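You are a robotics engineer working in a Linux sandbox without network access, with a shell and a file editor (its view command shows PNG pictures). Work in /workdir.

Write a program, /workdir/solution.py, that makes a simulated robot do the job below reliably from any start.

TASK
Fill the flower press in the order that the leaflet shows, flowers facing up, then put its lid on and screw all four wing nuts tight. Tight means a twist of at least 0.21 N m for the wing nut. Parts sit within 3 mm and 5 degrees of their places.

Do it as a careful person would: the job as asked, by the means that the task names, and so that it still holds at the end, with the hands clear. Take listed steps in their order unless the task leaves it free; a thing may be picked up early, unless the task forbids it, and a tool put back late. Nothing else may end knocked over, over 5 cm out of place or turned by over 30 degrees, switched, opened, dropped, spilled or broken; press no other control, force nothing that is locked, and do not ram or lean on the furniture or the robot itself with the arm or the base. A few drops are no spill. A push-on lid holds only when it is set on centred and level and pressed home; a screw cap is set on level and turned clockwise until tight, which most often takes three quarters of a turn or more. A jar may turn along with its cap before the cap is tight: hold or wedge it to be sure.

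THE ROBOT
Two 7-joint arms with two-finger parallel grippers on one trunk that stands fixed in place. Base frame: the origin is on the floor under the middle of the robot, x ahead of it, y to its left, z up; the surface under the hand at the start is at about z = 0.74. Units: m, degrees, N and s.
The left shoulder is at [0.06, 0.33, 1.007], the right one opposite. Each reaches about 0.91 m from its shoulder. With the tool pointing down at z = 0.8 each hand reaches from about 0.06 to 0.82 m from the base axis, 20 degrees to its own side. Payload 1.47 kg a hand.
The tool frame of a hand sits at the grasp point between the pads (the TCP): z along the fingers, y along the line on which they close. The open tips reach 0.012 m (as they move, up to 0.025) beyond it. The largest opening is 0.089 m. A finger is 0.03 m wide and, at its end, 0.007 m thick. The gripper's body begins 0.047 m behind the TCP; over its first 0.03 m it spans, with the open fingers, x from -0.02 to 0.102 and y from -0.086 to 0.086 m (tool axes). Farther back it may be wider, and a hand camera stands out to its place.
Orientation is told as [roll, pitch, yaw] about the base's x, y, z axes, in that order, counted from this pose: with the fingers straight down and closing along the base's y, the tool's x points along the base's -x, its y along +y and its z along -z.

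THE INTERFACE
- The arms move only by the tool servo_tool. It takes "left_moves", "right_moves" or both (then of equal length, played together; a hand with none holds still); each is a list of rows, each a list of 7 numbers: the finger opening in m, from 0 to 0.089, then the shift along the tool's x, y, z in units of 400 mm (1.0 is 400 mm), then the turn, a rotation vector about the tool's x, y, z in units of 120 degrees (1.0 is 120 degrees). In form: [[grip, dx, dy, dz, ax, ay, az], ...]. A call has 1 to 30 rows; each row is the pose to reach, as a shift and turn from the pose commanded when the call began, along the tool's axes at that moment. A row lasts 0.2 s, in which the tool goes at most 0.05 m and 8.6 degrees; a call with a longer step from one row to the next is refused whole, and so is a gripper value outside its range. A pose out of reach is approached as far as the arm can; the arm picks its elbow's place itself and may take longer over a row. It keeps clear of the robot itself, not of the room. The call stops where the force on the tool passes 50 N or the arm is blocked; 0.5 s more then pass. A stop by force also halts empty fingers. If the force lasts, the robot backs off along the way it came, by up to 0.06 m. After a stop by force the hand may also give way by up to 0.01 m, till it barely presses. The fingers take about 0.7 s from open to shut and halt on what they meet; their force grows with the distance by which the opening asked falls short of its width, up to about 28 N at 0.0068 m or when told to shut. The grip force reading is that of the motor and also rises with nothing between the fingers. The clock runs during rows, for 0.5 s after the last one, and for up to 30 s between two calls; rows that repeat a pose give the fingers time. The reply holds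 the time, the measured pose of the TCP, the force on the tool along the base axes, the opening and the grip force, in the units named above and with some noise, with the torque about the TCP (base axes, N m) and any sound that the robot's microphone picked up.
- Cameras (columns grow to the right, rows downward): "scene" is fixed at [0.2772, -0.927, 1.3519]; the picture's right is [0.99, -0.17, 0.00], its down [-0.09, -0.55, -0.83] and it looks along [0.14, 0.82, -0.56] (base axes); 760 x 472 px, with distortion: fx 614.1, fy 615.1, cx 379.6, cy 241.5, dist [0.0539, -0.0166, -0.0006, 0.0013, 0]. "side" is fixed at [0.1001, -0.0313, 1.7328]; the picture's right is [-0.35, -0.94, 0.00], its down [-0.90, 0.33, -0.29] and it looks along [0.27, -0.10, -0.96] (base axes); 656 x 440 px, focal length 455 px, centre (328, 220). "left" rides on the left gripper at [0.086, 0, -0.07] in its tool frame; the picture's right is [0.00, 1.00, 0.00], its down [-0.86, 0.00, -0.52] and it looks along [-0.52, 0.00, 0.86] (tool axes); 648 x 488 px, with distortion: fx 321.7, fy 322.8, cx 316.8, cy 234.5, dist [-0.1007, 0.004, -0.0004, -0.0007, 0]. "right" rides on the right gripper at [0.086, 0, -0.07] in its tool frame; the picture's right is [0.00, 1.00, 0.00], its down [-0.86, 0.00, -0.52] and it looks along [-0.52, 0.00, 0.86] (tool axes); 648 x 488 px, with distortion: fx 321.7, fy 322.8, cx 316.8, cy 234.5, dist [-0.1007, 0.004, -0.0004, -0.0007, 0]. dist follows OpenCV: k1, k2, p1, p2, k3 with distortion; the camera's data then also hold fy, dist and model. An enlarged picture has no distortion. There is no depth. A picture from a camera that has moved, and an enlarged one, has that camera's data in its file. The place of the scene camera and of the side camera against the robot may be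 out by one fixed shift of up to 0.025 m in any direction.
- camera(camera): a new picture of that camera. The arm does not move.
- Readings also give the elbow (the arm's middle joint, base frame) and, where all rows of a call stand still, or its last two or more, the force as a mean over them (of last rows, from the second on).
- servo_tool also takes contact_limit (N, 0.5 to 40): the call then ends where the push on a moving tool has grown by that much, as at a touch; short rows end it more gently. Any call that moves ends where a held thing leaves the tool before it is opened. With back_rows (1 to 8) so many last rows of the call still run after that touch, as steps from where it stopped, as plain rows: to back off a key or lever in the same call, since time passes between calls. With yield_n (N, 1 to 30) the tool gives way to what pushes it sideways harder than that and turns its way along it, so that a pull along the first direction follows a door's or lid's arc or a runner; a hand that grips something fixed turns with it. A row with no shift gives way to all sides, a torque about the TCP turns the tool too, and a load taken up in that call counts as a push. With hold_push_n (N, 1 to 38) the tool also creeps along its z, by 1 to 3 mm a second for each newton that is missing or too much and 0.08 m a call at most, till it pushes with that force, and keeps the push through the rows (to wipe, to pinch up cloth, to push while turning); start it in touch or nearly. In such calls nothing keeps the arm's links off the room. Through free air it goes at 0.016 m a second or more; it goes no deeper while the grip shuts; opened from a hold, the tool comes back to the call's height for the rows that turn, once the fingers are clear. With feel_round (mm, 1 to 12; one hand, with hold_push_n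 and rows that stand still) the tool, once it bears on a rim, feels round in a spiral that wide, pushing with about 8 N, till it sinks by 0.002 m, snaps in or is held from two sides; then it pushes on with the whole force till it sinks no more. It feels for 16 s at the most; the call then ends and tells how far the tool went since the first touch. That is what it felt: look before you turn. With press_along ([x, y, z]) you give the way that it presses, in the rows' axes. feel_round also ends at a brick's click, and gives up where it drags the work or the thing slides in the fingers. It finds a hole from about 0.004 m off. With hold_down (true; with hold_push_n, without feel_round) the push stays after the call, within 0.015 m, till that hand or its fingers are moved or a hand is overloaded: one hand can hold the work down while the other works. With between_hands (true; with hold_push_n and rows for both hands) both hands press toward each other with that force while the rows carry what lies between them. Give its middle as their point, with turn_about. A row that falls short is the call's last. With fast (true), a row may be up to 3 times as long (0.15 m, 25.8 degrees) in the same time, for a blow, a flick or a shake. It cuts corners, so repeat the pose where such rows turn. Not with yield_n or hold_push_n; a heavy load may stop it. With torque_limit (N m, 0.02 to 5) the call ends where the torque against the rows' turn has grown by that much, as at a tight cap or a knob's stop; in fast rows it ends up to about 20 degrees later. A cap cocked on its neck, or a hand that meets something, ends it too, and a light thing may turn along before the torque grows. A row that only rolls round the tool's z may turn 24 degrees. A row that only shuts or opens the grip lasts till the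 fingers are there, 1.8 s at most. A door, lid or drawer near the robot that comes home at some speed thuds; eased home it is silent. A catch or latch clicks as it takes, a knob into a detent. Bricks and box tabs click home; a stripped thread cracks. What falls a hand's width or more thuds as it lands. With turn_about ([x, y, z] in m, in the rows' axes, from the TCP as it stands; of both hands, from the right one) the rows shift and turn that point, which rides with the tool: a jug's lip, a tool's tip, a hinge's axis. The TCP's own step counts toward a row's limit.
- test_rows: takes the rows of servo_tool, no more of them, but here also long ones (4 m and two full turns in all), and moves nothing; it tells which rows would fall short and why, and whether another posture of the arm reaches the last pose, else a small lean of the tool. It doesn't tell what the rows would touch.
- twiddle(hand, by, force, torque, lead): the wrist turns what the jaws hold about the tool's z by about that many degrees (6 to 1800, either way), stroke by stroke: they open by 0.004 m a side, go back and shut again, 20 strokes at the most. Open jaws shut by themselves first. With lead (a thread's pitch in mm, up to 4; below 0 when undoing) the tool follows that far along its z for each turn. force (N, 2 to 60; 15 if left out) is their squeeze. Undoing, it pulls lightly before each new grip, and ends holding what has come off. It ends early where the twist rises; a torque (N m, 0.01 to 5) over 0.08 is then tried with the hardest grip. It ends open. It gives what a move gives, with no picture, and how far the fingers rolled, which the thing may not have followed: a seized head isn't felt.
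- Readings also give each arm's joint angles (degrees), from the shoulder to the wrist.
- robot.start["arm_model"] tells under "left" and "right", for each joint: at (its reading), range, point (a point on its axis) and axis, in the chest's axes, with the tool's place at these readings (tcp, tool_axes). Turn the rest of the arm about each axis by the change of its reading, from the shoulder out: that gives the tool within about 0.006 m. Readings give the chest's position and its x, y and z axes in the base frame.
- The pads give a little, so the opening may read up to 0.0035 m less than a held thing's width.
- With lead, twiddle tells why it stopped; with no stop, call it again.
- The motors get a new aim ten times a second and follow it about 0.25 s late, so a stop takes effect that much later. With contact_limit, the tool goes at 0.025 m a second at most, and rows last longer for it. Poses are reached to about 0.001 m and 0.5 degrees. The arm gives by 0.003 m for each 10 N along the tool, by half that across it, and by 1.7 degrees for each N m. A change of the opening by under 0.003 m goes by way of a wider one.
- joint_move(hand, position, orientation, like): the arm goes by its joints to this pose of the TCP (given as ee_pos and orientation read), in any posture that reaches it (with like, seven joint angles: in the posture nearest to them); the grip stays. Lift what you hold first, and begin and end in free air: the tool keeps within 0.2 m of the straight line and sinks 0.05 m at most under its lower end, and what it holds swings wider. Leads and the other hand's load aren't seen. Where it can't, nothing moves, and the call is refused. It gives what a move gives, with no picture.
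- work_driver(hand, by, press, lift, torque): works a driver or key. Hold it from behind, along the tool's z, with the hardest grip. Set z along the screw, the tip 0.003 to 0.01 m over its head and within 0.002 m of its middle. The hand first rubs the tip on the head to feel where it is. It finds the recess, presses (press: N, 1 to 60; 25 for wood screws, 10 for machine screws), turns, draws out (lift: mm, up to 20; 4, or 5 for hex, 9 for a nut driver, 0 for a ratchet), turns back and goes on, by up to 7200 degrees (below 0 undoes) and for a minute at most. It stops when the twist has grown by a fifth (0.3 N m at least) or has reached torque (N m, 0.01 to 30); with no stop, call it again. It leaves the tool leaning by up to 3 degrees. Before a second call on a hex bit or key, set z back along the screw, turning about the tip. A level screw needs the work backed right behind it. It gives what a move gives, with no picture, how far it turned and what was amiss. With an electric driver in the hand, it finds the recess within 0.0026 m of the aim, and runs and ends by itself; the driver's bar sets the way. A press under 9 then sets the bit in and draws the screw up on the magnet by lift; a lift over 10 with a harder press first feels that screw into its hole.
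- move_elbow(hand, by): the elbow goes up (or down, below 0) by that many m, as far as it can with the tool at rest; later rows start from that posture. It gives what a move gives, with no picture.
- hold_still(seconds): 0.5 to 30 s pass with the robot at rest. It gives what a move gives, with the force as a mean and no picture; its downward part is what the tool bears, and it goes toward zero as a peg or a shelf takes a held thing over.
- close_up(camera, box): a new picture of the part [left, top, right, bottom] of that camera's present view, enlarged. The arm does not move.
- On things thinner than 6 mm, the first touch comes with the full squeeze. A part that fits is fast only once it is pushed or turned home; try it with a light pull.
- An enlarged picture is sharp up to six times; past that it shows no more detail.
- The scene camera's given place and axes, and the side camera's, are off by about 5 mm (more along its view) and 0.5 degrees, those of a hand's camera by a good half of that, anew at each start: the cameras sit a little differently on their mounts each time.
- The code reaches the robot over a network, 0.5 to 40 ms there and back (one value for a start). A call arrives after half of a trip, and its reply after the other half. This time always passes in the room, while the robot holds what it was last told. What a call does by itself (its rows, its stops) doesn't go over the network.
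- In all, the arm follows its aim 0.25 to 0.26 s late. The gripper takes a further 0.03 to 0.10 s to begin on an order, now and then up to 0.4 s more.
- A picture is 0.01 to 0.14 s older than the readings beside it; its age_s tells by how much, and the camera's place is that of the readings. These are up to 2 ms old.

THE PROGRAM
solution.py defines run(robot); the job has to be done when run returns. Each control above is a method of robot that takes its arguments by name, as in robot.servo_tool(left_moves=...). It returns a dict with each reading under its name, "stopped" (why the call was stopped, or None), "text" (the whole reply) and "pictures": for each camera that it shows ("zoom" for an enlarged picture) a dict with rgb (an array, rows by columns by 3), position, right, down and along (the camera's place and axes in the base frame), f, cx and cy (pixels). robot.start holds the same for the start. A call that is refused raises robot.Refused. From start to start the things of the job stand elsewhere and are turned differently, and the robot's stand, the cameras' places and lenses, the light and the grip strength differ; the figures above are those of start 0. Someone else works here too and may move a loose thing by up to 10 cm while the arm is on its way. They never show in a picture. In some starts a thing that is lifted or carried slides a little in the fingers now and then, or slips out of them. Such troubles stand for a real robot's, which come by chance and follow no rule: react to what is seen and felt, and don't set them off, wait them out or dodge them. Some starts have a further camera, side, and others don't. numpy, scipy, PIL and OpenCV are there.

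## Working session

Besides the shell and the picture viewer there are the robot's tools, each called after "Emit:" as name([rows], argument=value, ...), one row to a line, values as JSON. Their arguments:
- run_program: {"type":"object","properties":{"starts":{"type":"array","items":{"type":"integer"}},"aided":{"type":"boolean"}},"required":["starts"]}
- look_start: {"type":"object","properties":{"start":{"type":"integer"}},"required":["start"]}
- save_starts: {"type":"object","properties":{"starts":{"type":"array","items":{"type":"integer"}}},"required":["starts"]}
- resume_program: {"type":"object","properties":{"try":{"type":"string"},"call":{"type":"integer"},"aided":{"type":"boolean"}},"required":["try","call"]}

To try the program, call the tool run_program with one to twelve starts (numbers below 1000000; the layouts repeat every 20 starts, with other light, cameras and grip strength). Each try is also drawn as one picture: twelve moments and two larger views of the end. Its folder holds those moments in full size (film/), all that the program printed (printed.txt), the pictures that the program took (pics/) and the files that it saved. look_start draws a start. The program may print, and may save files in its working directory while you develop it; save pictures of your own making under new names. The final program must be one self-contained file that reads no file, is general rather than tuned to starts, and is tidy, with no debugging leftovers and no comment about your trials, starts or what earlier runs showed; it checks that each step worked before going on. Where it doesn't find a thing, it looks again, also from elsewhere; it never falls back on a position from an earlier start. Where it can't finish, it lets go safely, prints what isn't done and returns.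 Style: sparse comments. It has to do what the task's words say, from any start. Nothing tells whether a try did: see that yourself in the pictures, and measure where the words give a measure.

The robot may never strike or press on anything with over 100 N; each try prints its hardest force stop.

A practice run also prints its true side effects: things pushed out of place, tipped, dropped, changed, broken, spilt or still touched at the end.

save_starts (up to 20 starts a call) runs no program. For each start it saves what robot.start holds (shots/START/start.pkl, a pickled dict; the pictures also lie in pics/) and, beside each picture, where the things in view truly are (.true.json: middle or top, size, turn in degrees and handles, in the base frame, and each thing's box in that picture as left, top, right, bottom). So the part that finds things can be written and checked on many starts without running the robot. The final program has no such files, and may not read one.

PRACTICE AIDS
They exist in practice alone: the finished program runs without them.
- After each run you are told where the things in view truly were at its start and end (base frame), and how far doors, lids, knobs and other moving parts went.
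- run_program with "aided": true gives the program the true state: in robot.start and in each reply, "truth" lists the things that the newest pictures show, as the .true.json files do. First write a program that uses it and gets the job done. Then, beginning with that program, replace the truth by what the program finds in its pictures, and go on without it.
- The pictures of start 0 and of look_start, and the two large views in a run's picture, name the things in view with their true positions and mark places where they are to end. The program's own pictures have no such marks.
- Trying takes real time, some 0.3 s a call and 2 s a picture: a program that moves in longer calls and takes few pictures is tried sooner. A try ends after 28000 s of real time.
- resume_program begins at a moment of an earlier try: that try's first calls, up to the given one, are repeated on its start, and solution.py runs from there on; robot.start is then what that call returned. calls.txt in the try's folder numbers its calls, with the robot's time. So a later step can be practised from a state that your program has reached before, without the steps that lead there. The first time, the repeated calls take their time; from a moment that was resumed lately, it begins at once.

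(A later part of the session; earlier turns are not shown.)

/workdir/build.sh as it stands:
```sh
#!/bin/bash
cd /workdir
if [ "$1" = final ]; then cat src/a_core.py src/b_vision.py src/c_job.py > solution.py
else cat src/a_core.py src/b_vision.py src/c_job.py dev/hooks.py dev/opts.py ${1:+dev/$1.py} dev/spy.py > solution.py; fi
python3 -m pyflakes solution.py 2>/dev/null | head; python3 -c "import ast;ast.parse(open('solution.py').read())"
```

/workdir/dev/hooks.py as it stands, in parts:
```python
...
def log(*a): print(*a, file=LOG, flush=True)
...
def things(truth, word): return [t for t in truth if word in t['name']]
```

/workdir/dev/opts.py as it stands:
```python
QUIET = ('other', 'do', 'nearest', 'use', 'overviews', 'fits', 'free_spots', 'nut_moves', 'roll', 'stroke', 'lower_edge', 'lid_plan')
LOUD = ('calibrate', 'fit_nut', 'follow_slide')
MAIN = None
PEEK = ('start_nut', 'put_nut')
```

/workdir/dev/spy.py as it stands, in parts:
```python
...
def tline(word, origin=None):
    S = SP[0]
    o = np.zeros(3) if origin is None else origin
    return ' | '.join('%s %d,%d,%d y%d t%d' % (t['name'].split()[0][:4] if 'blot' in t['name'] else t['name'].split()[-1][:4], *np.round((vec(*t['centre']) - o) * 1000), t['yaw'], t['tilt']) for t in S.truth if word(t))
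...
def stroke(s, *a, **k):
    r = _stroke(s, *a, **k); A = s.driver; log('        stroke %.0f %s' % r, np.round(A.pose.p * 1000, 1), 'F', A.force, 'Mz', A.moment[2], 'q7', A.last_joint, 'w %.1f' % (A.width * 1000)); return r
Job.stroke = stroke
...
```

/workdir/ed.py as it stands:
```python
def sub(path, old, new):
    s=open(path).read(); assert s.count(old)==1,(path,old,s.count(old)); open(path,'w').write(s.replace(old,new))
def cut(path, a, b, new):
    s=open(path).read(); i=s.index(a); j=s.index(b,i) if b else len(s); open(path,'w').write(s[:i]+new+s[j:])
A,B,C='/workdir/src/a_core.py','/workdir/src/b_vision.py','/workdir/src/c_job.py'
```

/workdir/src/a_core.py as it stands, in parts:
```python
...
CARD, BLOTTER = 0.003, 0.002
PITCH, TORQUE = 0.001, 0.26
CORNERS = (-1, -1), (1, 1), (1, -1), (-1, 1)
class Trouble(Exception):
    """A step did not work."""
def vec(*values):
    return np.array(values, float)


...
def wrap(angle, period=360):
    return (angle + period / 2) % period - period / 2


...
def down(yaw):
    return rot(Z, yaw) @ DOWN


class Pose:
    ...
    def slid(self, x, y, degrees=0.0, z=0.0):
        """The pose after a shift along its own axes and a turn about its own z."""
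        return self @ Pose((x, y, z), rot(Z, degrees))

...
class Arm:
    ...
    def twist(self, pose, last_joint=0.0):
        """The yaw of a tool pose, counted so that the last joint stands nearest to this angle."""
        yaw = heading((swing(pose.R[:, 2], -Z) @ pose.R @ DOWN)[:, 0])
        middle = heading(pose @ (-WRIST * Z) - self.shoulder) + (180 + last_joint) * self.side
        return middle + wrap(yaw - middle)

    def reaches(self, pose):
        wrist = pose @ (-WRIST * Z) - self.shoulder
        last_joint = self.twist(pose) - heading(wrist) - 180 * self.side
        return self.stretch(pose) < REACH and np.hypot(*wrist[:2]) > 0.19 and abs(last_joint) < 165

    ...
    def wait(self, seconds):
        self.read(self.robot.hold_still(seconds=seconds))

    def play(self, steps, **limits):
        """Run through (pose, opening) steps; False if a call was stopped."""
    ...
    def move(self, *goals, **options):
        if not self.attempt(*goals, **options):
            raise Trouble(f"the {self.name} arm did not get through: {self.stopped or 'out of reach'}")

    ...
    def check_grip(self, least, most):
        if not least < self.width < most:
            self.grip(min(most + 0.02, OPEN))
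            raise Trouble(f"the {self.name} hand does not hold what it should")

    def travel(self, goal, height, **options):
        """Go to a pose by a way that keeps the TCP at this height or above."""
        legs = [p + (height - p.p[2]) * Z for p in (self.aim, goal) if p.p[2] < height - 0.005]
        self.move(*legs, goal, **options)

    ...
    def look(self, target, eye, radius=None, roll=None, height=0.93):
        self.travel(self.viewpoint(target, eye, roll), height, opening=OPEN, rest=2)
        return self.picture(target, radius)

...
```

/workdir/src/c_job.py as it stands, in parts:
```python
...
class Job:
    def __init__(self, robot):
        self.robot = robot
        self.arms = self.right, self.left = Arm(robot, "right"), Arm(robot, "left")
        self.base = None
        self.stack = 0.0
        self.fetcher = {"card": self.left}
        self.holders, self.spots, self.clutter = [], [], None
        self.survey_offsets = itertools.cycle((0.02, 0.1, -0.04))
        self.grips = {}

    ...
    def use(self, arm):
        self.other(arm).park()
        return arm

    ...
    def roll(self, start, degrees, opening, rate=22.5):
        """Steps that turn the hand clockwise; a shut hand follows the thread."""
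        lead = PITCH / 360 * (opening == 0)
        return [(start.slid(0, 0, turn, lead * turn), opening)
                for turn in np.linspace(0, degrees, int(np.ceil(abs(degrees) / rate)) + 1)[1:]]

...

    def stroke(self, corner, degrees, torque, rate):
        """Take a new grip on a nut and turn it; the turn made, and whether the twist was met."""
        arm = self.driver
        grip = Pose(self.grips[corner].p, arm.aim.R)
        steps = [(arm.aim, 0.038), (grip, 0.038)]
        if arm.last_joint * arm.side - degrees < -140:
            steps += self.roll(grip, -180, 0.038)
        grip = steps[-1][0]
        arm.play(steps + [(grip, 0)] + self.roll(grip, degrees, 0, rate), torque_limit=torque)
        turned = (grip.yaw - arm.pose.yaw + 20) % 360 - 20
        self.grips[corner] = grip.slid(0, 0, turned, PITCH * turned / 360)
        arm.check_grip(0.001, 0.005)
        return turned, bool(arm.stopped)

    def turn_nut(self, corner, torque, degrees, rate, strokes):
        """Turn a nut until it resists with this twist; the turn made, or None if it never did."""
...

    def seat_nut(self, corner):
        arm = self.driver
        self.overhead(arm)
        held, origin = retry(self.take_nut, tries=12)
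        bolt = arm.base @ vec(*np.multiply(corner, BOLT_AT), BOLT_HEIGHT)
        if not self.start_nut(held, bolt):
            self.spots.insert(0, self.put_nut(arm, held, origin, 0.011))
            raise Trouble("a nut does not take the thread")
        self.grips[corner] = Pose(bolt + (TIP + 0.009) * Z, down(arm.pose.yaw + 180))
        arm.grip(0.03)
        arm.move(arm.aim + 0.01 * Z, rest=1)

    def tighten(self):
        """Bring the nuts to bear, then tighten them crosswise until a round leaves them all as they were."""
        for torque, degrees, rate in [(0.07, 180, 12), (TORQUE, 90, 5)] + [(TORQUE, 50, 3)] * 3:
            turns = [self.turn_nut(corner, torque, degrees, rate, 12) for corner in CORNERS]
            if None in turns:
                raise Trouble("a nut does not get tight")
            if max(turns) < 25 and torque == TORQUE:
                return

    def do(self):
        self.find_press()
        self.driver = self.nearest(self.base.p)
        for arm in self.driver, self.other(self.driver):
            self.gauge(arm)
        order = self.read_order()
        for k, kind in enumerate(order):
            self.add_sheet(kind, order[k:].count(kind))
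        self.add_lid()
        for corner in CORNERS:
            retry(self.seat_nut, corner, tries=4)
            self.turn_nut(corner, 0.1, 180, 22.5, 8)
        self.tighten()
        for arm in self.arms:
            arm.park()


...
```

```bash
cd /workdir && sed -n '/add_lid/,$p' runs/021_start46/log.txt | grep -v "settle\|fly " | cut -c1-200 | tail -95
```

```text
        stroke 180 False [ 582.3 -131.6  818.9] F [ 5.4  3.4 -0.2] Mz 0.05 q7 132.8 w 2.6
        stroke 180 False [ 582.2 -131.2  818.5] F [4.9 4.1 0.3] Mz 0.04 q7 132.7 w 2.6
        stroke 180 False [ 582.2 -131.4  818.7] F [ 4.   4.1 -0.6] Mz 0.02 q7 132.7 w 2.6
#312 t651 turn_nut ((1 1) 0.1 180 22.5 8) -> None
 #314 t656 overhead (right) -> view
   #318 t662 fit_nut () -> (P(598.9,73.8,749.4|0.1,3.4,9.5) 0.7711)
  #318 t662 see_nut (right [0.6014 0.0743 0.7536]) -> P(599.3,73.9,748.6|0.0,0.0,9.5)
   TRUTH nut 600,74,756 y10 t0 | nut 624,-160,756 y-77 t0 | nut 476,-239,790 y52 t0 | nut 582,-133,790 y60 t0
  #318 t662 nut_plan (P(599.3,73.9,748.6|0.0,0.0,9.5) False) -> (right P(599.3,73.9,782.6|15.0,-179.4,-0.0) 0.011 None)
 #323 t674 take_nut () -> (P(-0.3,-0.0,32.9|0.0,-180.0,-0.0) P(599.3,73.9,748.6|0.0,0.0,9.5))
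   HELD start_nut yaw 10 tilt 0: nut 1,0,0 y10 t1
  #328 t681 stopped in row 8 (right hand): the force on the tool changed 
     press z 819.8 -> 819.7 xy [ 0.5826 -0.2383] F [-0.4 -0.2 -1.1] [-2.6 -0.2  3.8] M [-0.04  0.03  0.01]
     press z 819.7 -> 819.0 xy [ 0.5826 -0.2386] F [-2.6 -0.2  3.8] [-1.5  0.2  3.8] M [-0.01  0.07  0.02]
 #330 t688 start_nut (P(-0.3,-0.0,32.9|0.0,-180.0,-0.0) [ 0.5824 -0.2385  0.7886]) -> True
#332 t690 seat_nut ((1 -1)) -> None
        stroke 180 False [ 582.4 -238.3  821.4] F [0.5 0.1 1.1] Mz 0.02 q7 124.6 w 2.5
        stroke 180 False [ 582.5 -238.3  819.6] F [-2.8  1.5  0.7] Mz 0.0 q7 124.4 w 2.5
        stroke 180 False [ 582.5 -238.4  819.7] F [1.3 0.9 0. ] Mz 0.05 q7 124.5 w 2.5
        stroke 180 False [ 582.  -238.8  820.1] F [-1.5 -1.9  0. ] Mz 0.0 q7 124.7 w 2.5
        stroke 180 False [ 583.2 -238.3  819.4] F [1.4 1.7 1.2] Mz -0.04 q7 124.8 w 2.5
        stroke 180 False [ 583.  -237.9  818.8] F [ 1.7  1.2 -0.1] Mz 0.05 q7 125.1 w 2.5
        stroke 180 False [ 583.2 -237.4  818.1] F [ 0.7  2.3 -0.9] Mz 0.0 q7 124.4 w 2.5
        stroke 180 False [ 582.9 -237.8  817.8] F [ 2.1  3.6 -0.3] Mz 0.02 q7 124.4 w 2.5
#344 t738 turn_nut ((1 -1) 0.1 180 22.5 8) -> None
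 #346 t744 overhead (right) -> view
   #350 t750 fit_nut () -> (P(313.4,-19.7,751.3|83.1,125.6,59.9) 0.3348)
TROUBLE in see_nut no nut is seen where one was expected q [-26 -18  -1 119  -1  79 -58] [ 74 -18 -14 144 -20  50 -92]
TROUBLE in take_nut no nut is seen where one was expected q [-26 -18  -1 119  -1  79 -58] [ 74 -18 -14 144 -20  50 -92]
   #354 t759 fit_nut () -> (P(623.6,-160.0,749.7|1.9,-1.9,104.7) 0.7924)
  #354 t759 see_nut (right [ 0.6239 -0.1577  0.7546]) -> P(623.7,-160.3,748.6|0.0,0.0,104.7)
   TRUTH nut 583,-239,790 y50 t0 | nut 624,-160,756 y-77 t0 | nut 477,-239,790 y52 t0 | nut 583,-133,790 y60 t0
  #354 t759 nut_plan (P(623.7,-160.3,748.6|0.0,0.0,104.7) False) -> (right P(623.7,-160.3,782.6|142.5,-110.0,0.0) 0.011 None)
 #361 t772 take_nut () -> (P(0.2,0.0,34.3|0.0,179.8,-0.0) P(623.7,-160.3,748.6|0.0,0.0,104.7))
   HELD start_nut yaw 105 tilt 0: nut 0,0,0 y-75 t1
  #367 t784 stopped in row 8 (right hand): the force on the tool changed 
     press z 820.8 -> 820.8 xy [ 0.4765 -0.1325] F [ 0.4  0.  -0.5] [-0.6 -1.   4.4] M [-0.04  0.08 -0.01]
     press z 820.8 -> 820.1 xy [ 0.4767 -0.1327] F [-0.6 -1.   4.4] [-0.7 -0.4  3.3] M [-0.01  0.01  0.04]
 #369 t791 start_nut (P(0.2,0.0,34.3|0.0,179.8,-0.0) [ 0.4761 -0.1331  0.7886]) -> True
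#371 t793 seat_nut ((-1 1)) -> None
        stroke 180 False [ 476.7 -131.7  821.2] F [2.4 3.8 0.7] Mz 0.0 q7 135.8 w 2.9
        stroke 180 False [ 476.2 -132.9  820. ] F [0.8 3.3 0.4] Mz 0.01 q7 135.8 w 2.9
        stroke 180 False [ 476.2 -132.1  820.1] F [1.6 3.8 0.1] Mz 0.02 q7 135.8 w 2.9
        stroke 180 False [ 476.3 -132.4  819.6] F [1.  4.1 1.2] Mz 0.04 q7 136.5 w 2.9
        stroke 180 False [ 476.6 -131.9  819.8] F [ 3.7  4.7 -0.6] Mz 0.03 q7 136.1 w 2.9
        stroke 180 False [ 477.  -131.7  819.5] F [2.1 5.4 0.6] Mz 0.02 q7 137.0 w 2.9
        stroke 180 False [ 477.  -131.4  818.2] F [2.4 4.7 0.2] Mz 0.01 q7 137.3 w 2.9
        stroke 180 False [ 476.9 -131.2  819.2] F [3.  5.9 0.6] Mz 0.04 q7 137.6 w 2.9
#384 t844 turn_nut ((-1 1) 0.1 180 22.5 8) -> None
        stroke 180 False [ 477.7 -238.6  815.1] F [-0.3  0.4  0. ] Mz 0.04 q7 138.2 w 2.7
        stroke 180 False [ 476.5 -238.7  815.5] F [0.4 1.  0.2] Mz 0.01 q7 138.8 w 2.7
  #390 t868 stopped in row 14 (right hand): the torque grew by the amoun 
        stroke 9 True [ 476.5 -238.8  815.2] F [-0.5  0.  -0.3] Mz -0.02 q7 -29.6 w 2.7
 #392 t870 turn_nut ((-1 -1) 0.07 180 12 12) -> 369.6
  #395 t876 stopped in row 14 (right hand): the torque grew by the amoun 
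        stroke 21 True [ 581.9 -133.4  819.6] F [-0.5  0.6  0.1] Mz -0.01 q7 -156.3 w 2.9
 #397 t878 turn_nut ((1 1) 0.07 180 12 12) -> 21.16
        stroke 180 False [ 582.9 -238.1  817.2] F [-0.4  2.6  0.4] Mz 0.04 q7 4.9 w 2.8
        stroke 180 False [ 582.8 -238.2  816.9] F [ 2.4  2.4 -0.3] Mz 0.06 q7 4.8 w 2.8
  #402 t903 stopped in row 15 (right hand): the torque grew by the amoun 
        stroke 35 True [ 582.1 -238.7  816.4] F [-0.4 -0.5  0.9] Mz 0.0 q7 -140.2 w 2.8
 #404 t905 turn_nut ((1 -1) 0.07 180 12 12) -> 395.3
        stroke 180 False [ 476.  -132.5  817.1] F [-0.1  1.7  0.3] Mz 0.01 q7 9.3 w 2.8
  #408 t924 stopped in row 24 (right hand): the torque grew by the amoun 
        stroke 144 True [ 475.9 -132.6  816.9] F [-0.2  0.5  0.5] Mz -0.04 q7 -26.4 w 2.8
 #410 t926 turn_nut ((-1 1) 0.07 180 12 12) -> 324.6
  #413 t933 stopped in row 9 (right hand): the torque grew by the amount 
        stroke 25 True [ 477.5 -238.9  816.3] F [1.4 0.4 0.4] Mz -0.06 q7 44.8 w 2.6
 #415 t935 turn_nut ((-1 -1) 0.26 90 5 12) -> 24.64
        stroke 90 False [ 582.1 -132.1  817.7] F [-0.5 -0.2 -0.4] Mz -0.01 q7 112.1 w 2.7
        stroke 90 False [ 582.  -132.4  817.5] F [1.6 1.3 1.4] Mz 0.06 q7 22.8 w 2.7
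        stroke 90 False [ 582.  -132.9  817.3] F [-1.1 -2.5  2.1] Mz 0.06 q7 112.0 w 2.7
  #421 t961 stopped in row 21 (right hand): the torque grew by the amoun 
        stroke 42 True [ 582.6 -132.5  817.2] F [2.6 0.7 1.5] Mz 0.27 q7 -25.1 w 3.4
 #423 t963 turn_nut ((1 1) 0.26 90 5 12) -> 311.7
  #426 t971 stopped in row 8 (right hand): the torque grew by the amount 
        stroke 21 True [ 582.3 -238.4  816.9] F [0.3 0.7 0.3] Mz -0.12 q7 59.4 w 2.8
 #428 t972 turn_nut ((1 -1) 0.26 90 5 12) -> 21.06
  #431 t984 stopped in row 23 (right hand): the torque grew by the amoun 
        stroke 54 True [ 475.3 -133.4  817.1] F [-1.5  0.7  1.2] Mz -0.07 q7 26.7 w 2.8
 #433 t986 turn_nut ((-1 1) 0.26 90 5 12) -> 54.1
  #436 t990 stopped in row 6 (right hand): the torque grew by the amount 
        stroke 4 True [ 478.1 -238.7  816.6] F [0.9 0.1 0. ] Mz -0.07 q7 48.6 w 2.4
 #438 t992 turn_nut ((-1 -1) 0.26 50 3 12) -> 4.1
  #441 t998 stopped in row 4 (right hand): the torque grew by the amount 
        stroke -0 True [ 581.9 -131.8  816.7] F [ 0.8 -0.4  0.3] Mz 0.18 q7 -25.3 w 2.7
 #443 t999 turn_nut ((1 1) 0.26 50 3 12) -> -0.3594
  #446 t1005 stopped in row 5 (right hand): the torque grew by the amount 
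        stroke 1 True [ 582.6 -238.9  816.8] F [ 1.3  0.2 -0.1] Mz -0.11 q7 -118.4 w 2.8
 #448 t1007 turn_nut ((1 -1) 0.26 50 3 12) -> 1.02
  #451 t1014 stopped in row 6 (right hand): the torque grew by the amount 
        stroke 2 True [ 475.7 -133.4  816. ] F [-0.8 -1.3  1.6] Mz -0.12 q7 28.3 w 2.9
 #453 t1016 turn_nut ((-1 1) 0.26 50 3 12) -> 2.059
#453 t1016 tighten () -> None
END t1024 real 1844 calls 456
```

```bash
cd /workdir && cat > dev/r2.py <<'EOF'
def MAIN(S):
    J=Job(S); A=J.driver=J.right
    A.opening=0.03
    A.look(vec(.53,-.186,.78), vec(.53,-.186,1.03))
    N=things(S.truth,'nut'); log(tline(lambda t:True))
    pos={(-1,-1):(.4766,-.2387),(1,1):(.5824,-.1326),(1,-1):(.5826,-.2383),(-1,1):(.4763,-.1326)}
    for c,p in pos.items():
        t=min(N,key=lambda t:np.linalg.norm(vec(*t['centre'][:2])-p))
        J.grips[c]=Pose((*p,.8172),down(t['yaw']))
    for lim,inc in ((0.09,20),(0.25,10),(0.25,5),(0.25,5)):
        for c in CORNERS:
            grip=min((J.grips[c].slid(0,0,t) for t in (0,180)),key=lambda g:A.twist(g)*-1)
            A.travel(grip+0.008*Z,grip.p[2]+0.035,opening=0.03); A.move(grip,step=0.004,contact_limit=6)
            A.grip(0); A.wait(0.5); tot=0; rec=[]; last=A.pose.yaw
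            log('NUT',c,'lim',lim,'Mz0',A.moment[2],'w',A.width,'q7',A.last_joint)
            for k in range(45):
                if A.last_joint>140:
                    A.play([(A.aim,0.038)]*2+J.roll(A.aim,-180,0.038)); A.grip(0); last=A.pose.yaw; rec.append('regrip %.2f'%A.moment[2])
                st=J.roll(A.aim,inc,0,10)
                A.play(st+st[-1:]*2)
                d=wrap(last-A.pose.yaw); last=A.pose.yaw; tot+=d
                rec.append('%d:%.2f/%.1f'%(tot,A.moment[2],A.width*1000))
                if A.moment[2]>lim: break
            for k in range(3):
                A.wait(0.6); rec.append('hold %.3f'%A.moment[2])
            log('  ',' '.join(rec),'F',A.force)
            J.grips[c]=Pose(J.grips[c].p,down(A.pose.yaw+180))
            A.grip(0.03); A.move(A.aim+0.035*Z)
        A.look(vec(.53,-.186,.78), vec(.53,-.186,1.03)); log(tline(lambda t:'nut' in t['name'] or 'lid' in t['name']))
    log([t for t in S.truth if 'nut' in t['name']][0])
EOF
./build.sh r2; sed -n 380,386p runs/021_start46/calls.txt
```

```text
380 834.2 s servo_tool
381 840.0 s servo_tool
382 841.5 s servo_tool
383 842.3 s servo_tool
384 844.3 s hold_still
385 845.8 s servo_tool
386 847.8 s hold_still
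```

Emit:
resume_program(try="021_start46", call=384, aided=true)

```text
start 46: the program ran to its end; ended at 1191 s after 269 calls; force stops 0; side effects: none; picture: runs/022_start46/film.png
truly, at the start (base frame, m): corrugated card middle [0.41, 0.14, 0.808], turned -90.0 degrees; pansy blotter middle [0.565, -0.36, 0.808], turned -90.0 degrees; corrugated card middle [0.485, 0.14, 0.808], turned -90.0 degrees; fern blotter middle [0.49, -0.5, 0.808], turned -90.0 degrees; corrugated card middle [0.56, 0.14, 0.808], turned -90.0 degrees; marigold blotter middle [0.415, -0.375, 0.808], turned -90.0 degrees; flower press lid middle [0.459, -0.02, 0.76], turned 20.0 degrees; wing nut middle [0.6, 0.074, 0.756], turned 10.0 degrees; wing nut middle [0.624, -0.16, 0.756], turned -77.0 degrees; wing nut middle [0.359, -0.407, 0.749], turned 164.0 degrees; wing nut middle [0.557, -0.464, 0.756], turned 58.0 degrees; flower press base middle [0.53, -0.185, 0.768], turned -90.0 degrees; flower press drawing board middle [0.52, -0.185, 0.75], turned -90.0 degrees
truly, at the end (base frame, m): corrugated card middle [0.531, -0.185, 0.768], turned -87.0 degrees; pansy blotter middle [0.529, -0.187, 0.761], turned -91.0 degrees; corrugated card middle [0.53, -0.184, 0.763], turned -89.0 degrees; fern blotter middle [0.531, -0.185, 0.766], turned -89.0 degrees; corrugated card middle [0.53, -0.186, 0.758], turned -91.0 degrees; marigold blotter middle [0.53, -0.186, 0.771], turned -89.0 degrees; flower press lid middle [0.53, -0.185, 0.784], turned -91.0 degrees; wing nut middle [0.582, -0.239, 0.789], turned -18.0 degrees; wing nut middle [0.477, -0.132, 0.789], turned -174.0 degrees; wing nut middle [0.476, -0.238, 0.789], turned -80.0 degrees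; wing nut middle [0.583, -0.133, 0.789], turned 88.0 degrees; flower press base middle [0.53, -0.186, 0.768], turned -90.0 degrees; flower press drawing board middle [0.52, -0.185, 0.75], turned -90.0 degrees; flower press leaflet middle [0.814, -0.262, 0.873], turned -93.0 degrees
```

```bash
cd /workdir && cat runs/022_start46/log.txt | cut -c1-700; cat runs/022_start46/printed.txt | head
```

```text
card 531,-186,769 y-86 t0 | pans 529,-187,761 y-90 t0 | card 530,-185,763 y-89 t0 | fern 531,-186,766 y-89 t0 | card 530,-186,758 y-90 t0 | mari 530,-187,771 y-88 t0 | lid 530,-186,785 y-90 t0 | nut 583,-238,790 y50 t0 | nut 477,-133,790 y-115 t0 | nut 477,-239,790 y52 t0 | nut 583,-132,790 y61 t0 | base 530,-185,768 y-90 t0 | boar 520,-185,750 y-90 t0 | leaf 814,-262,873 y-93 t0
NUT (-1, -1) lim 0.09 Mz0 -0.03 w 0.003 q7 -44.1
   20:-0.02/3.0 40:-0.03/3.0 60:0.04/3.0 80:0.02/3.0 100:0.01/3.0 120:0.03/3.0 140:0.01/3.0 160:0.03/3.0 180:0.02/3.0 200:0.05/3.0 regrip 0.00 220:0.00/2.7 240:0.04/2.7 260:0.03/2.7 280:-0.01/2.7 300:0.03/2.7 320:-0.01/2.7 340:0.01/2.7 360:-0.03/2.7 380:-0.01/2.7 regrip 0.06 400:-0.03/3.0 420:0.13/3.0 hold -0.040 hold -0.050 hold 0.110 F [-0.8  1.6  0.2]
NUT (1, 1) lim 0.09 Mz0 0.03 w 0.003 q7 -48.3
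   20:-0.09/3.0 39:-0.10/3.0 60:-0.08/3.0 80:-0.13/3.0 100:-0.02/3.0 120:-0.21/3.0 139:-0.06/3.0 159:0.02/3.0 179:-0.09/3.0 199:0.02/3.0 219:0.12/3.0 hold -0.060 hold -0.050 hold -0.180 F [-0.4 -0.2  0.3]
NUT (1, -1) lim 0.09 Mz0 0.0 w 0.0027 q7 -49.6
   19:0.00/2.7 39:0.00/2.7 59:0.04/2.7 79:-0.01/2.7 99:0.05/2.7 119:-0.01/2.7 139:0.02/2.7 160:-0.01/2.7 179:-0.01/2.7 200:-0.02/2.7 219:-0.02/2.7 regrip 0.04 239:0.01/2.8 259:0.04/2.8 279:0.01/2.8 299:0.03/2.8 319:0.03/2.8 339:0.03/2.8 359:0.05/2.8 379:0.16/2.8 hold 0.130 hold 0.040 hold 0.060 F [-0.9 -0.4  2.7]
NUT (-1, 1) lim 0.09 Mz0 -0.06 w 0.0025 q7 -48.4
   19:0.00/2.5 39:-0.01/2.5 59:0.00/2.5 79:0.01/2.5 99:-0.05/2.5 119:0.00/2.5 139:0.00/2.5 159:0.05/2.5 179:0.01/2.5 199:0.03/2.5 219:0.00/2.5 regrip -0.04 239:0.02/2.7 259:0.05/2.7 279:0.00/2.7 299:0.06/2.7 319:0.07/2.7 339:0.12/2.7 hold 0.040 hold 0.080 hold 0.050 F [0.8 2.2 3.2]
lid 530,-185,784 y-90 t0 | nut 583,-239,789 y30 t0 | nut 477,-133,789 y-95 t0 | nut 477,-239,789 y-78 t0 | nut 583,-133,789 y-169 t0
NUT (-1, -1) lim 0.25 Mz0 -0.03 w 0.0292 q7 -111.5
   10:-0.19/27.2 20:-0.34/24.0 31:-0.44/20.6 40:-0.60/16.1 51:-0.73/9.6 61:-0.66/4.2 68:0.62/4.0 hold 0.590 hold 0.590 hold 0.580 F [2.2 3.4 0.3]
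NUT (1, 1) lim 0.25 Mz0 0.06 w 0.0029 q7 33.3
   10:0.04/2.9 19:0.01/2.9 29:-0.02/2.9 40:-0.01/2.9 50:-0.05/2.9 59:0.03/2.9 69:0.03/2.9 79:0.03/2.9 90:0.03/2.9 99:0.07/2.9 109:0.10/2.9 118:0.77/5.6 hold 0.810 hold 0.740 hold 0.770 F [ 3.9  0.9 -0.6]
NUT (1, -1) lim 0.25 Mz0 -0.03 w 0.0028 q7 16.7
   9:0.13/2.8 19:0.15/2.8 29:0.23/3.1 39:0.31/3.1 hold 0.180 hold 0.160 hold 0.130 F [-0.5 -0.9  2.4]
NUT (-1, 1) lim 0.25 Mz0 0.02 w 0.0029 q7 -17.0
   9:0.03/2.9 19:0.07/2.9 29:0.13/2.9 39:0.12/2.9 49:0.20/2.9 59:0.21/3.0 69:0.30/3.0 hold 0.210 hold 0.210 hold 0.160 F [2.4 0.9 1.2]
lid 530,-185,784 y-91 t0 | nut 582,-239,789 y-9 t0 | nut 477,-132,789 y-164 t0 | nut 476,-238,789 y-75 t0 | nut 583,-133,789 y88 t0
NUT (-1, -1) lim 0.25 Mz0 0.36 w 0.0032 q7 -44.2
   4:0.64/5.1 hold 0.690 hold 0.610 hold 0.600 F [ 1.1 -0.2 -0.1]
NUT (1, 1) lim 0.25 Mz0 0.73 w 0.0048 q7 -25.1
   4:0.82/7.1 hold 0.850 hold 0.820 hold 0.850 F [ 3.4 -2.3  0.3]
NUT (1, -1) lim 0.25 Mz0 0.17 w 0.0028 q7 -118.1
   4:0.41/3.3 hold 0.330 hold 0.230 hold 0.210 F [-0.5 -0.4 -0.3]
NUT (-1, 1) lim 0.25 Mz0 0.1 w 0.003 q7 -122.7
   4:0.34/3.3 hold 0.260 hold 0.180 hold 0.190 F [-2.   2.3 -1. ]
lid 530,-185,784 y-91 t0 | nut 582,-239,789 y-14 t0 | nut 477,-132,789 y-169 t0 | nut 476,-238,789 y-78 t0 | nut 583,-133,789 y88 t0
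NUT (-1, -1) lim 0.25 Mz0 0.6 w 0.0034 q7 -41.9
   4:0.80/5.5 hold 0.710 hold 0.690 hold 0.720 F [-3.1  0.8 -0.3]
NUT (1, 1) lim 0.25 Mz0 0.78 w 0.0061 q7 -22.6
   4:0.84/9.0 hold 0.840 hold 0.850 hold 0.840 F [-1.5 -3.1  1. ]
NUT (1, -1) lim 0.25 Mz0 0.16 w 0.0031 q7 -113.8
   4:0.41/2.9 hold 0.330 hold 0.290 hold 0.250 F [0.1 0.1 0.4]
NUT (-1, 1) lim 0.25 Mz0 0.12 w 0.0027 q7 -119.0
   4:0.33/3.2 hold 0.270 hold 0.230 hold 0.170 F [-1.   3.1  1.6]
lid 530,-185,784 y-91 t0 | nut 582,-239,789 y-18 t0 | nut 477,-132,789 y-174 t0 | nut 476,-238,789 y-80 t0 | nut 583,-133,789 y88 t0
{'name': 'wing nut', 'centre': [0.582, -0.239, 0.789], 'size': [0.03, 0.013, 0.017], 'yaw': -18.0, 'tilt': 0, 'foot_top_z': [0.78, 0.798]}
END t1191 real 884 calls 269
```

```bash
cd /workdir && grep -h "press z\|start_nut" runs/021_start46/log.txt | cut -c1-170; cat > dev/r2.py <<'EOF'
def MAIN(S):
    J=Job(S); A=J.driver=J.right
    A.opening=0.03
    pos={(-1,-1):(.4766,-.2387),(1,1):(.5824,-.1326),(1,-1):(.5826,-.2383),(-1,1):(.4763,-.1326)}
    def see():
        A.look(vec(.53,-.186,.78), vec(.53,-.186,1.03))
        N=things(S.truth,'nut'); log(tline(lambda t:'nut' in t['name'] or 'lid' in t['name']))
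        for c,p in pos.items():
            t=min(N,key=lambda t:np.linalg.norm(vec(*t['centre'][:2])-p))
            J.grips[c]=Pose((*p,.8180),down(t['yaw']))
    see()
    for c,lim in (((1,1),0.45),((1,-1),0.7),((-1,1),0.7),((-1,-1),0.7)):
        grip=min((J.grips[c].slid(0,0,t) for t in (0,180)),key=lambda g:A.twist(g)*-1)
        A.travel(grip+0.008*Z,grip.p[2]+0.035,opening=0.03); A.move(grip,step=0.004,contact_limit=6)
        A.grip(0); A.wait(0.5); tot=0; last=A.pose.yaw
        log('NUT',c,'lim',lim,'Mz0',A.moment[2],'w',A.width,'q7',A.last_joint)
        for inc,n in ((300,1),(12,30),(-10,7),(10,12)):
            rec=[]
            for k in range(n):
                if A.last_joint+min(inc,170)>150 or (inc>100 and k==0):
                    A.play([(A.aim,0.038)]*2+J.roll(A.aim,-180 if inc<100 else -180*(A.last_joint>20),0.038)); A.grip(0); last=A.pose.yaw; rec.append('regrip %.2f'%A.moment[2])
                if inc>100:
                    for part in (140,140):
                        if A.last_joint+part>150:
                            A.play([(A.aim,0.038)]*2+J.roll(A.aim,-180,0.038)); A.grip(0); last=A.pose.yaw; rec.append('regrip')
                        A.play(J.roll(A.aim,part,0,14)); d=wrap(last-A.pose.yaw); last=A.pose.yaw; tot+=d; rec.append('%d:%.2f'%(tot,A.moment[2]))
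                    continue
                st=J.roll(A.aim,inc,0,10)
                A.play(st+st[-1:])
                d=wrap(last-A.pose.yaw); last=A.pose.yaw; tot+=d
                rec.append('%d:%.2f/%.1f'%(tot,A.moment[2],A.width*1000))
                if A.moment[2]>lim and inc>0: break
            log('  ',' '.join(rec),'F',A.force)
        A.grip(0.03); A.move(A.aim+0.035*Z)
        log('   hand yaw',A.pose.yaw); see()
EOF
./build.sh r2
```

```text
   HELD start_nut yaw 164 tilt 7: nut 0,0,-1 y164 t8
     press z 821.3 -> 821.2 xy [ 0.4776 -0.238 ] F [0.  0.4 0.4] [-2.6 -0.5  4.8] M [-0.04 -0.07  0.01]
     press z 821.2 -> 820.3 xy [ 0.478  -0.2384] F [-2.6 -0.5  4.8] [-1.3 -0.8  4.7] M [0.01 0.09 0.03]
 #265 t504 start_nut (P(0.1,0.0,34.3|-0.0,179.9,-0.0) [ 0.4774 -0.2387  0.7886]) -> True
   HELD start_nut yaw 60 tilt 0: nut 0,0,0 y60 t1
     press z 820.7 -> 820.6 xy [ 0.582  -0.1318] F [-0.9 -0.7  0.6] [-1.8 -0.9  3.5] M [-0.04 -0.17 -0.01]
     press z 820.6 -> 819.9 xy [ 0.5823 -0.1329] F [-1.8 -0.9  3.5] [-0.4 -2.   4.4] M [0.   0.04 0.02]
 #298 t597 start_nut (P(-0.0,-0.0,33.9|-0.0,-179.8,-0.0) [ 0.5819 -0.1326  0.7886]) -> True
   HELD start_nut yaw 10 tilt 0: nut 1,0,0 y10 t1
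     press z 819.8 -> 819.7 xy [ 0.5826 -0.2383] F [-0.4 -0.2 -1.1] [-2.6 -0.2  3.8] M [-0.04  0.03  0.01]
     press z 819.7 -> 819.0 xy [ 0.5826 -0.2386] F [-2.6 -0.2  3.8] [-1.5  0.2  3.8] M [-0.01  0.07  0.02]
 #330 t688 start_nut (P(-0.3,-0.0,32.9|0.0,-180.0,-0.0) [ 0.5824 -0.2385  0.7886]) -> True
   HELD start_nut yaw 105 tilt 0: nut 0,0,0 y-75 t1
     press z 820.8 -> 820.8 xy [ 0.4765 -0.1325] F [ 0.4  0.  -0.5] [-0.6 -1.   4.4] M [-0.04  0.08 -0.01]
     press z 820.8 -> 820.1 xy [ 0.4767 -0.1327] F [-0.6 -1.   4.4] [-0.7 -0.4  3.3] M [-0.01  0.01  0.04]
 #369 t791 start_nut (P(0.2,0.0,34.3|0.0,179.8,-0.0) [ 0.4761 -0.1331  0.7886]) -> True
```

Emit:
resume_program(try="021_start46", call=384, aided=true)

```text
start 46: the program ran to its end; ended at 1059 s after 172 calls; force stops 0; side effects: none; picture: runs/023_start46/film.png
truly, at the start (base frame, m): corrugated card middle [0.41, 0.14, 0.808], turned -90.0 degrees; pansy blotter middle [0.565, -0.36, 0.808], turned -90.0 degrees; corrugated card middle [0.485, 0.14, 0.808], turned -90.0 degrees; fern blotter middle [0.49, -0.5, 0.808], turned -90.0 degrees; corrugated card middle [0.56, 0.14, 0.808], turned -90.0 degrees; marigold blotter middle [0.415, -0.375, 0.808], turned -90.0 degrees; flower press lid middle [0.459, -0.02, 0.76], turned 20.0 degrees; wing nut middle [0.6, 0.074, 0.756], turned 10.0 degrees; wing nut middle [0.624, -0.16, 0.756], turned -77.0 degrees; wing nut middle [0.359, -0.407, 0.749], turned 164.0 degrees; wing nut middle [0.557, -0.464, 0.756], turned 58.0 degrees; flower press base middle [0.53, -0.185, 0.768], turned -90.0 degrees; flower press drawing board middle [0.52, -0.185, 0.75], turned -90.0 degrees
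truly, at the end (base frame, m): pansy blotter middle [0.529, -0.187, 0.761], turned -91.0 degrees; corrugated card middle [0.529, -0.184, 0.763], turned -90.0 degrees; fern blotter middle [0.53, -0.186, 0.766], turned -90.0 degrees; corrugated card middle [0.53, -0.186, 0.758], turned -91.0 degrees; flower press lid middle [0.529, -0.186, 0.784], turned -91.0 degrees; wing nut middle [0.582, -0.239, 0.789], turned 66.0 degrees; wing nut middle [0.478, -0.132, 0.789], turned 147.0 degrees; wing nut middle [0.476, -0.238, 0.789], turned -33.0 degrees; wing nut middle [0.584, -0.133, 0.789], turned -39.0 degrees; flower press base middle [0.53, -0.185, 0.768], turned -91.0 degrees; flower press drawing board middle [0.52, -0.185, 0.75], turned -90.0 degrees; flower press leaflet middle [0.814, -0.262, 0.873], turned -93.0 degrees
```

```bash
cd /workdir && cat runs/023_start46/log.txt | cut -c1-700
```

```text
lid 530,-186,785 y-90 t0 | nut 583,-238,790 y50 t0 | nut 477,-133,790 y-115 t0 | nut 477,-239,790 y52 t0 | nut 583,-132,790 y61 t0
NUT (1, 1) lim 0.45 Mz0 0.01 w 0.0026 q7 -50.5
   regrip -0.02 140:0.04 regrip 280:0.01 F [-1.2 -2.3  0.2]
   292:0.00/3.0 304:0.00/3.0 316:0.01/3.0 328:0.04/3.0 340:0.01/3.0 352:0.02/3.0 364:0.05/3.0 376:0.04/3.0 388:0.06/3.0 regrip -0.04 399:0.10/2.9 411:0.12/2.9 423:0.16/2.9 435:0.29/3.2 447:0.36/3.2 459:0.42/3.2 471:0.50/3.6 F [0.  0.7 0. ]
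   462:-0.36/3.2 452:-0.36/3.2 442:-0.28/3.2 432:-0.18/3.2 422:-0.16/2.7 412:-0.16/2.7 402:-0.15/2.7 F [-2.1 -1.9  0.8]
   411:0.13/2.7 421:0.19/2.7 431:0.21/3.0 441:0.31/3.0 451:0.42/3.0 461:0.48/3.0 F [-1.4 -2.7  0.2]
   hand yaw -41.099999999999994
lid 529,-185,784 y-90 t0 | nut 582,-239,790 y49 t0 | nut 478,-132,790 y-116 t0 | nut 476,-238,790 y51 t0 | nut 584,-133,789 y-39 t0
NUT (1, -1) lim 0.7 Mz0 -0.05 w 0.0028 q7 -61.5
   regrip -0.03 140:0.02 regrip 279:0.04 F [-1.5 -1.6 -0.4]
   291:0.03/2.8 303:0.10/2.8 315:0.03/2.8 328:0.05/2.8 339:0.04/2.8 350:0.80/6.8 F [-0.8 -2.5 -0.1]
   342:-0.04/2.7 332:-0.11/2.7 322:-0.07/2.7 312:0.00/2.7 302:-0.05/2.7 291:-0.05/2.7 282:-0.04/2.7 F [0.1 0.4 0.8]
   291:0.04/2.7 301:0.04/2.7 311:0.08/2.7 321:0.09/2.7 331:0.06/2.7 341:0.10/2.7 350:0.78/6.4 F [ 0.  -0.5 -0.1]
   hand yaw -122.90000000000002
lid 529,-185,784 y-91 t0 | nut 582,-239,789 y66 t0 | nut 478,-132,790 y-116 t0 | nut 476,-238,790 y51 t0 | nut 584,-133,789 y-39 t0
NUT (-1, 1) lim 0.7 Mz0 0.0 w 0.003 q7 -59.6
   regrip -0.01 140:0.04 regrip 280:-0.02 F [ 0.2 -0.7  2.5]
   292:0.03/2.5 304:0.02/2.5 316:-0.01/2.5 328:0.00/2.5 340:-0.01/2.5 351:0.04/2.5 363:0.07/2.5 375:0.07/2.5 387:0.11/2.5 399:0.23/3.1 411:0.30/3.1 regrip 0.14 423:0.40/3.3 435:0.49/3.3 446:0.62/3.3 458:0.70/4.6 470:0.77/5.0 F [-0.6  3.7 -0.7]
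   462:-0.29/3.1 452:-0.58/3.7 442:-0.52/3.2 432:-0.42/3.2 422:-0.36/3.2 412:-0.31/3.2 401:-0.23/3.2 F [-3.5  2.5  1.4]
   411:0.33/3.2 421:0.38/3.2 431:0.44/3.2 440:0.52/3.2 450:0.59/4.0 460:0.71/4.8 F [ 1.3  2.3 -0.6]
   hand yaw -38.000000000000014
lid 529,-186,784 y-90 t0 | nut 582,-239,789 y66 t0 | nut 477,-132,789 y147 t0 | nut 476,-238,790 y51 t0 | nut 583,-133,789 y-39 t0
NUT (-1, -1) lim 0.7 Mz0 0.01 w 0.0025 q7 -24.0
   regrip -0.01 139:0.08 regrip 280:0.02 F [-0.1  1.7  2.3]
   291:0.03/3.0 303:0.02/3.0 315:0.05/3.0 327:0.03/3.0 339:0.04/3.0 351:0.07/3.0 regrip 0.02 363:0.16/3.0 375:0.16/3.0 387:0.19/3.4 399:0.29/3.4 411:0.38/3.4 423:0.47/3.4 434:0.66/4.1 446:0.69/5.3 458:0.77/6.0 F [-2.2  4.5  0.3]
   450:-0.21/2.8 441:-0.62/3.5 430:-0.53/2.9 420:-0.46/2.9 410:-0.32/2.9 400:-0.29/2.9 390:-0.25/2.9 F [ 2.  -0.1  0.1]
   399:0.32/2.9 408:0.34/2.9 418:0.45/2.9 428:0.55/3.8 438:0.60/4.2 448:0.71/5.3 F [-1.   3.5  0.1]
   hand yaw -39.19999999999998
lid 529,-186,784 y-91 t0 | nut 582,-239,789 y66 t0 | nut 478,-132,789 y147 t0 | nut 476,-238,789 y-33 t0 | nut 584,-133,789 y-39 t0
END t1059 real 683 calls 172
```

```bash
cd /workdir
python3 - <<'EOF'
from ed import *
cut(C,'    def stroke(self, corner','    def seat_nut(self','''    def visit(self, corner):
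        """Bring the open fingers down beside the wings of a nut on its bolt."""
        arm = self.use(self.driver)
        grip = min((self.grips[corner].slid(0, 0, turn) for turn in (0, 180)),
                   key=lambda grip: abs(arm.twist(grip) - arm.twist(arm.aim, arm.last_joint)) + 360 * (not arm.reaches(grip)))
        arm.travel(grip + 0.008 * Z, grip.p[2] + 0.035, opening=0.03)
        arm.move(grip, step=0.004, contact_limit=6)

    def leave(self):
        self.driver.grip(0.03)
        self.driver.move(self.driver.aim + 0.035 * Z)

    def stroke(self, corner, degrees, torque, rate=22.5):
        """Turn a nut by this much at most, with a new grip if the wrist needs one; the turn made."""
        arm = self.driver
        grip, steps = Pose(self.grips[corner].p, arm.aim.R), []
        wound = -arm.side * arm.last_joint
        if wound > 10 and wound + degrees > 160:
            steps, wound = [(arm.aim, 0.038), (grip, 0.038)] + self.roll(grip, -180, 0.038), wound - 180
            grip = steps[-1][0]
        if steps or arm.opening:
            steps.append((grip, 0))
        steps += self.roll(grip, min(degrees, 168 - wound), 0, rate)
        arm.play(steps + steps[-1:] * (degrees < 20), torque_limit=torque)
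        turned = (grip.yaw - arm.pose.yaw + 20) % 360 - 20
        self.grips[corner] = grip.slid(0, 0, turned, PITCH * turned / 360)
        arm.check_grip(0.001, 0.01)
        return turned

    def run_down(self, corner, degrees):
        """Spin a nut down its bolt by this much, or until it bears."""
        self.visit(corner)
        stops = 0
        while degrees > 10 and stops < 2:
            degrees -= self.stroke(corner, min(degrees, 180), 0.15)
            stops = stops + 1 if self.driver.stopped else 0
        self.leave()

    def firm_up(self, corner):
        """Turn a nut on in small steps until it resists twice running; whether it did so at once."""
        self.visit(corner)
        twists = []
        while len(twists) < 6 and not (len(twists) > 1 and min(twists[-2:]) > TORQUE):
            self.stroke(corner, 5 if self.twists.get(corner, 0) > 0.18 else 12, 0.7, 10)
            self.twists[corner] = 1.0 if self.driver.stopped else self.driver.moment[2]
            twists.append(self.twists[corner])
        self.leave()
        return min(twists) > TORQUE

''')
cut(C,'    def tighten(self','    def do(self','''    def tighten(self):
        """Tighten crosswise, a little at a time so that the lid stays level, until a round finds all nuts tight."""
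        for degrees, corner in itertools.product((170, 90), CORNERS):
            self.run_down(corner, degrees)
        for _ in range(15):
            if all([self.firm_up(corner) for corner in CORNERS]):
                return
        raise Trouble("the nuts do not get tight")

''')
sub(C,"self.turn_nut(corner, 0.1, 180, 22.5, 8)","self.run_down(corner, 1440)")
sub(C,"self.grips = {}","self.grips, self.twists = {}, {}")
sub(A,"PITCH, TORQUE = 0.001, 0.26","PITCH, TORQUE = 0.001, 0.28")
sub('dev/spy.py',"log('        stroke %.0f %s' % r,","log('        stroke %.0f' % r,")
sub('dev/hooks.py',"'lid_plan')","'lid_plan', 'visit', 'leave')")
EOF
cat > dev/r2.py <<'EOF'
def prep(S):
    J=Job(S); A=J.driver=J.right; J.use=lambda a:a
    A.opening=0.03
    pos={(-1,-1):(.4766,-.2387),(1,1):(.5824,-.1326),(1,-1):(.5826,-.2383),(-1,1):(.4763,-.1326)}
    def see():
        A.look(vec(.53,-.186,.78), vec(.53,-.186,1.03))
        N=things(S.truth,'nut'); log(tline(lambda t:'nut' in t['name'] or 'lid' in t['name']))
        for c,p in pos.items():
            t=min(N,key=lambda t:np.linalg.norm(vec(*t['centre'][:2])-p))
            J.grips[c]=Pose((*p,.8183),down(t['yaw']))
    see(); return J,A,see
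def MAIN(S):
    J,A,see=prep(S)
    J.tighten(); see()
    for c in CORNERS:
        J.visit(c); A.grip(0); rec=[]
        for k in range(3):
            st=J.roll(A.aim,-6,0,10); A.play(st+st[-1:]); rec.append('%.2f'%A.moment[2])
        log('REVERSE',c,rec); J.leave()
EOF
./build.sh r2
```

```text
Traceback (most recent call last):
  File "<stdin>", line 66, in <module>
  File "/workdir/ed.py", line 2, in sub
    s=open(path).read(); assert s.count(old)==1,(path,old,s.count(old)); open(path,'w').write(s.replace(old,new))
                                ^^^^^^^^^^^^^^^
AssertionError: ('dev/hooks.py', "'lid_plan')", 0)
```

Emit:
resume_program(try="021_start46", call=384, aided=true)

```text
start 46: the program ran to its end; ended at 1132 s after 210 calls; force stops 0; side effects: none; picture: runs/024_start46/film.png
truly, at the start (base frame, m): corrugated card middle [0.41, 0.14, 0.808], turned -90.0 degrees; pansy blotter middle [0.565, -0.36, 0.808], turned -90.0 degrees; corrugated card middle [0.485, 0.14, 0.808], turned -90.0 degrees; fern blotter middle [0.49, -0.5, 0.808], turned -90.0 degrees; corrugated card middle [0.56, 0.14, 0.808], turned -90.0 degrees; marigold blotter middle [0.415, -0.375, 0.808], turned -90.0 degrees; flower press lid middle [0.459, -0.02, 0.76], turned 20.0 degrees; wing nut middle [0.6, 0.074, 0.756], turned 10.0 degrees; wing nut middle [0.624, -0.16, 0.756], turned -77.0 degrees; wing nut middle [0.359, -0.407, 0.749], turned 164.0 degrees; wing nut middle [0.557, -0.464, 0.756], turned 58.0 degrees; flower press base middle [0.53, -0.185, 0.768], turned -90.0 degrees; flower press drawing board middle [0.52, -0.185, 0.75], turned -90.0 degrees
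truly, at the end (base frame, m): pansy blotter middle [0.53, -0.187, 0.761], turned -90.0 degrees; corrugated card middle [0.53, -0.185, 0.763], turned -89.0 degrees; fern blotter middle [0.531, -0.186, 0.766], turned -89.0 degrees; corrugated card middle [0.53, -0.186, 0.758], turned -90.0 degrees; flower press lid middle [0.53, -0.185, 0.784], turned -89.0 degrees; wing nut middle [0.583, -0.238, 0.789], turned 0.0 degrees; wing nut middle [0.476, -0.133, 0.789], turned -163.0 degrees; wing nut middle [0.477, -0.239, 0.789], turned 8.0 degrees; wing nut middle [0.582, -0.132, 0.789], turned 21.0 degrees; flower press base middle [0.53, -0.185, 0.768], turned -89.0 degrees; flower press drawing board middle [0.52, -0.185, 0.75], turned -90.0 degrees; flower press leaflet middle [0.814, -0.262, 0.873], turned -93.0 degrees
```

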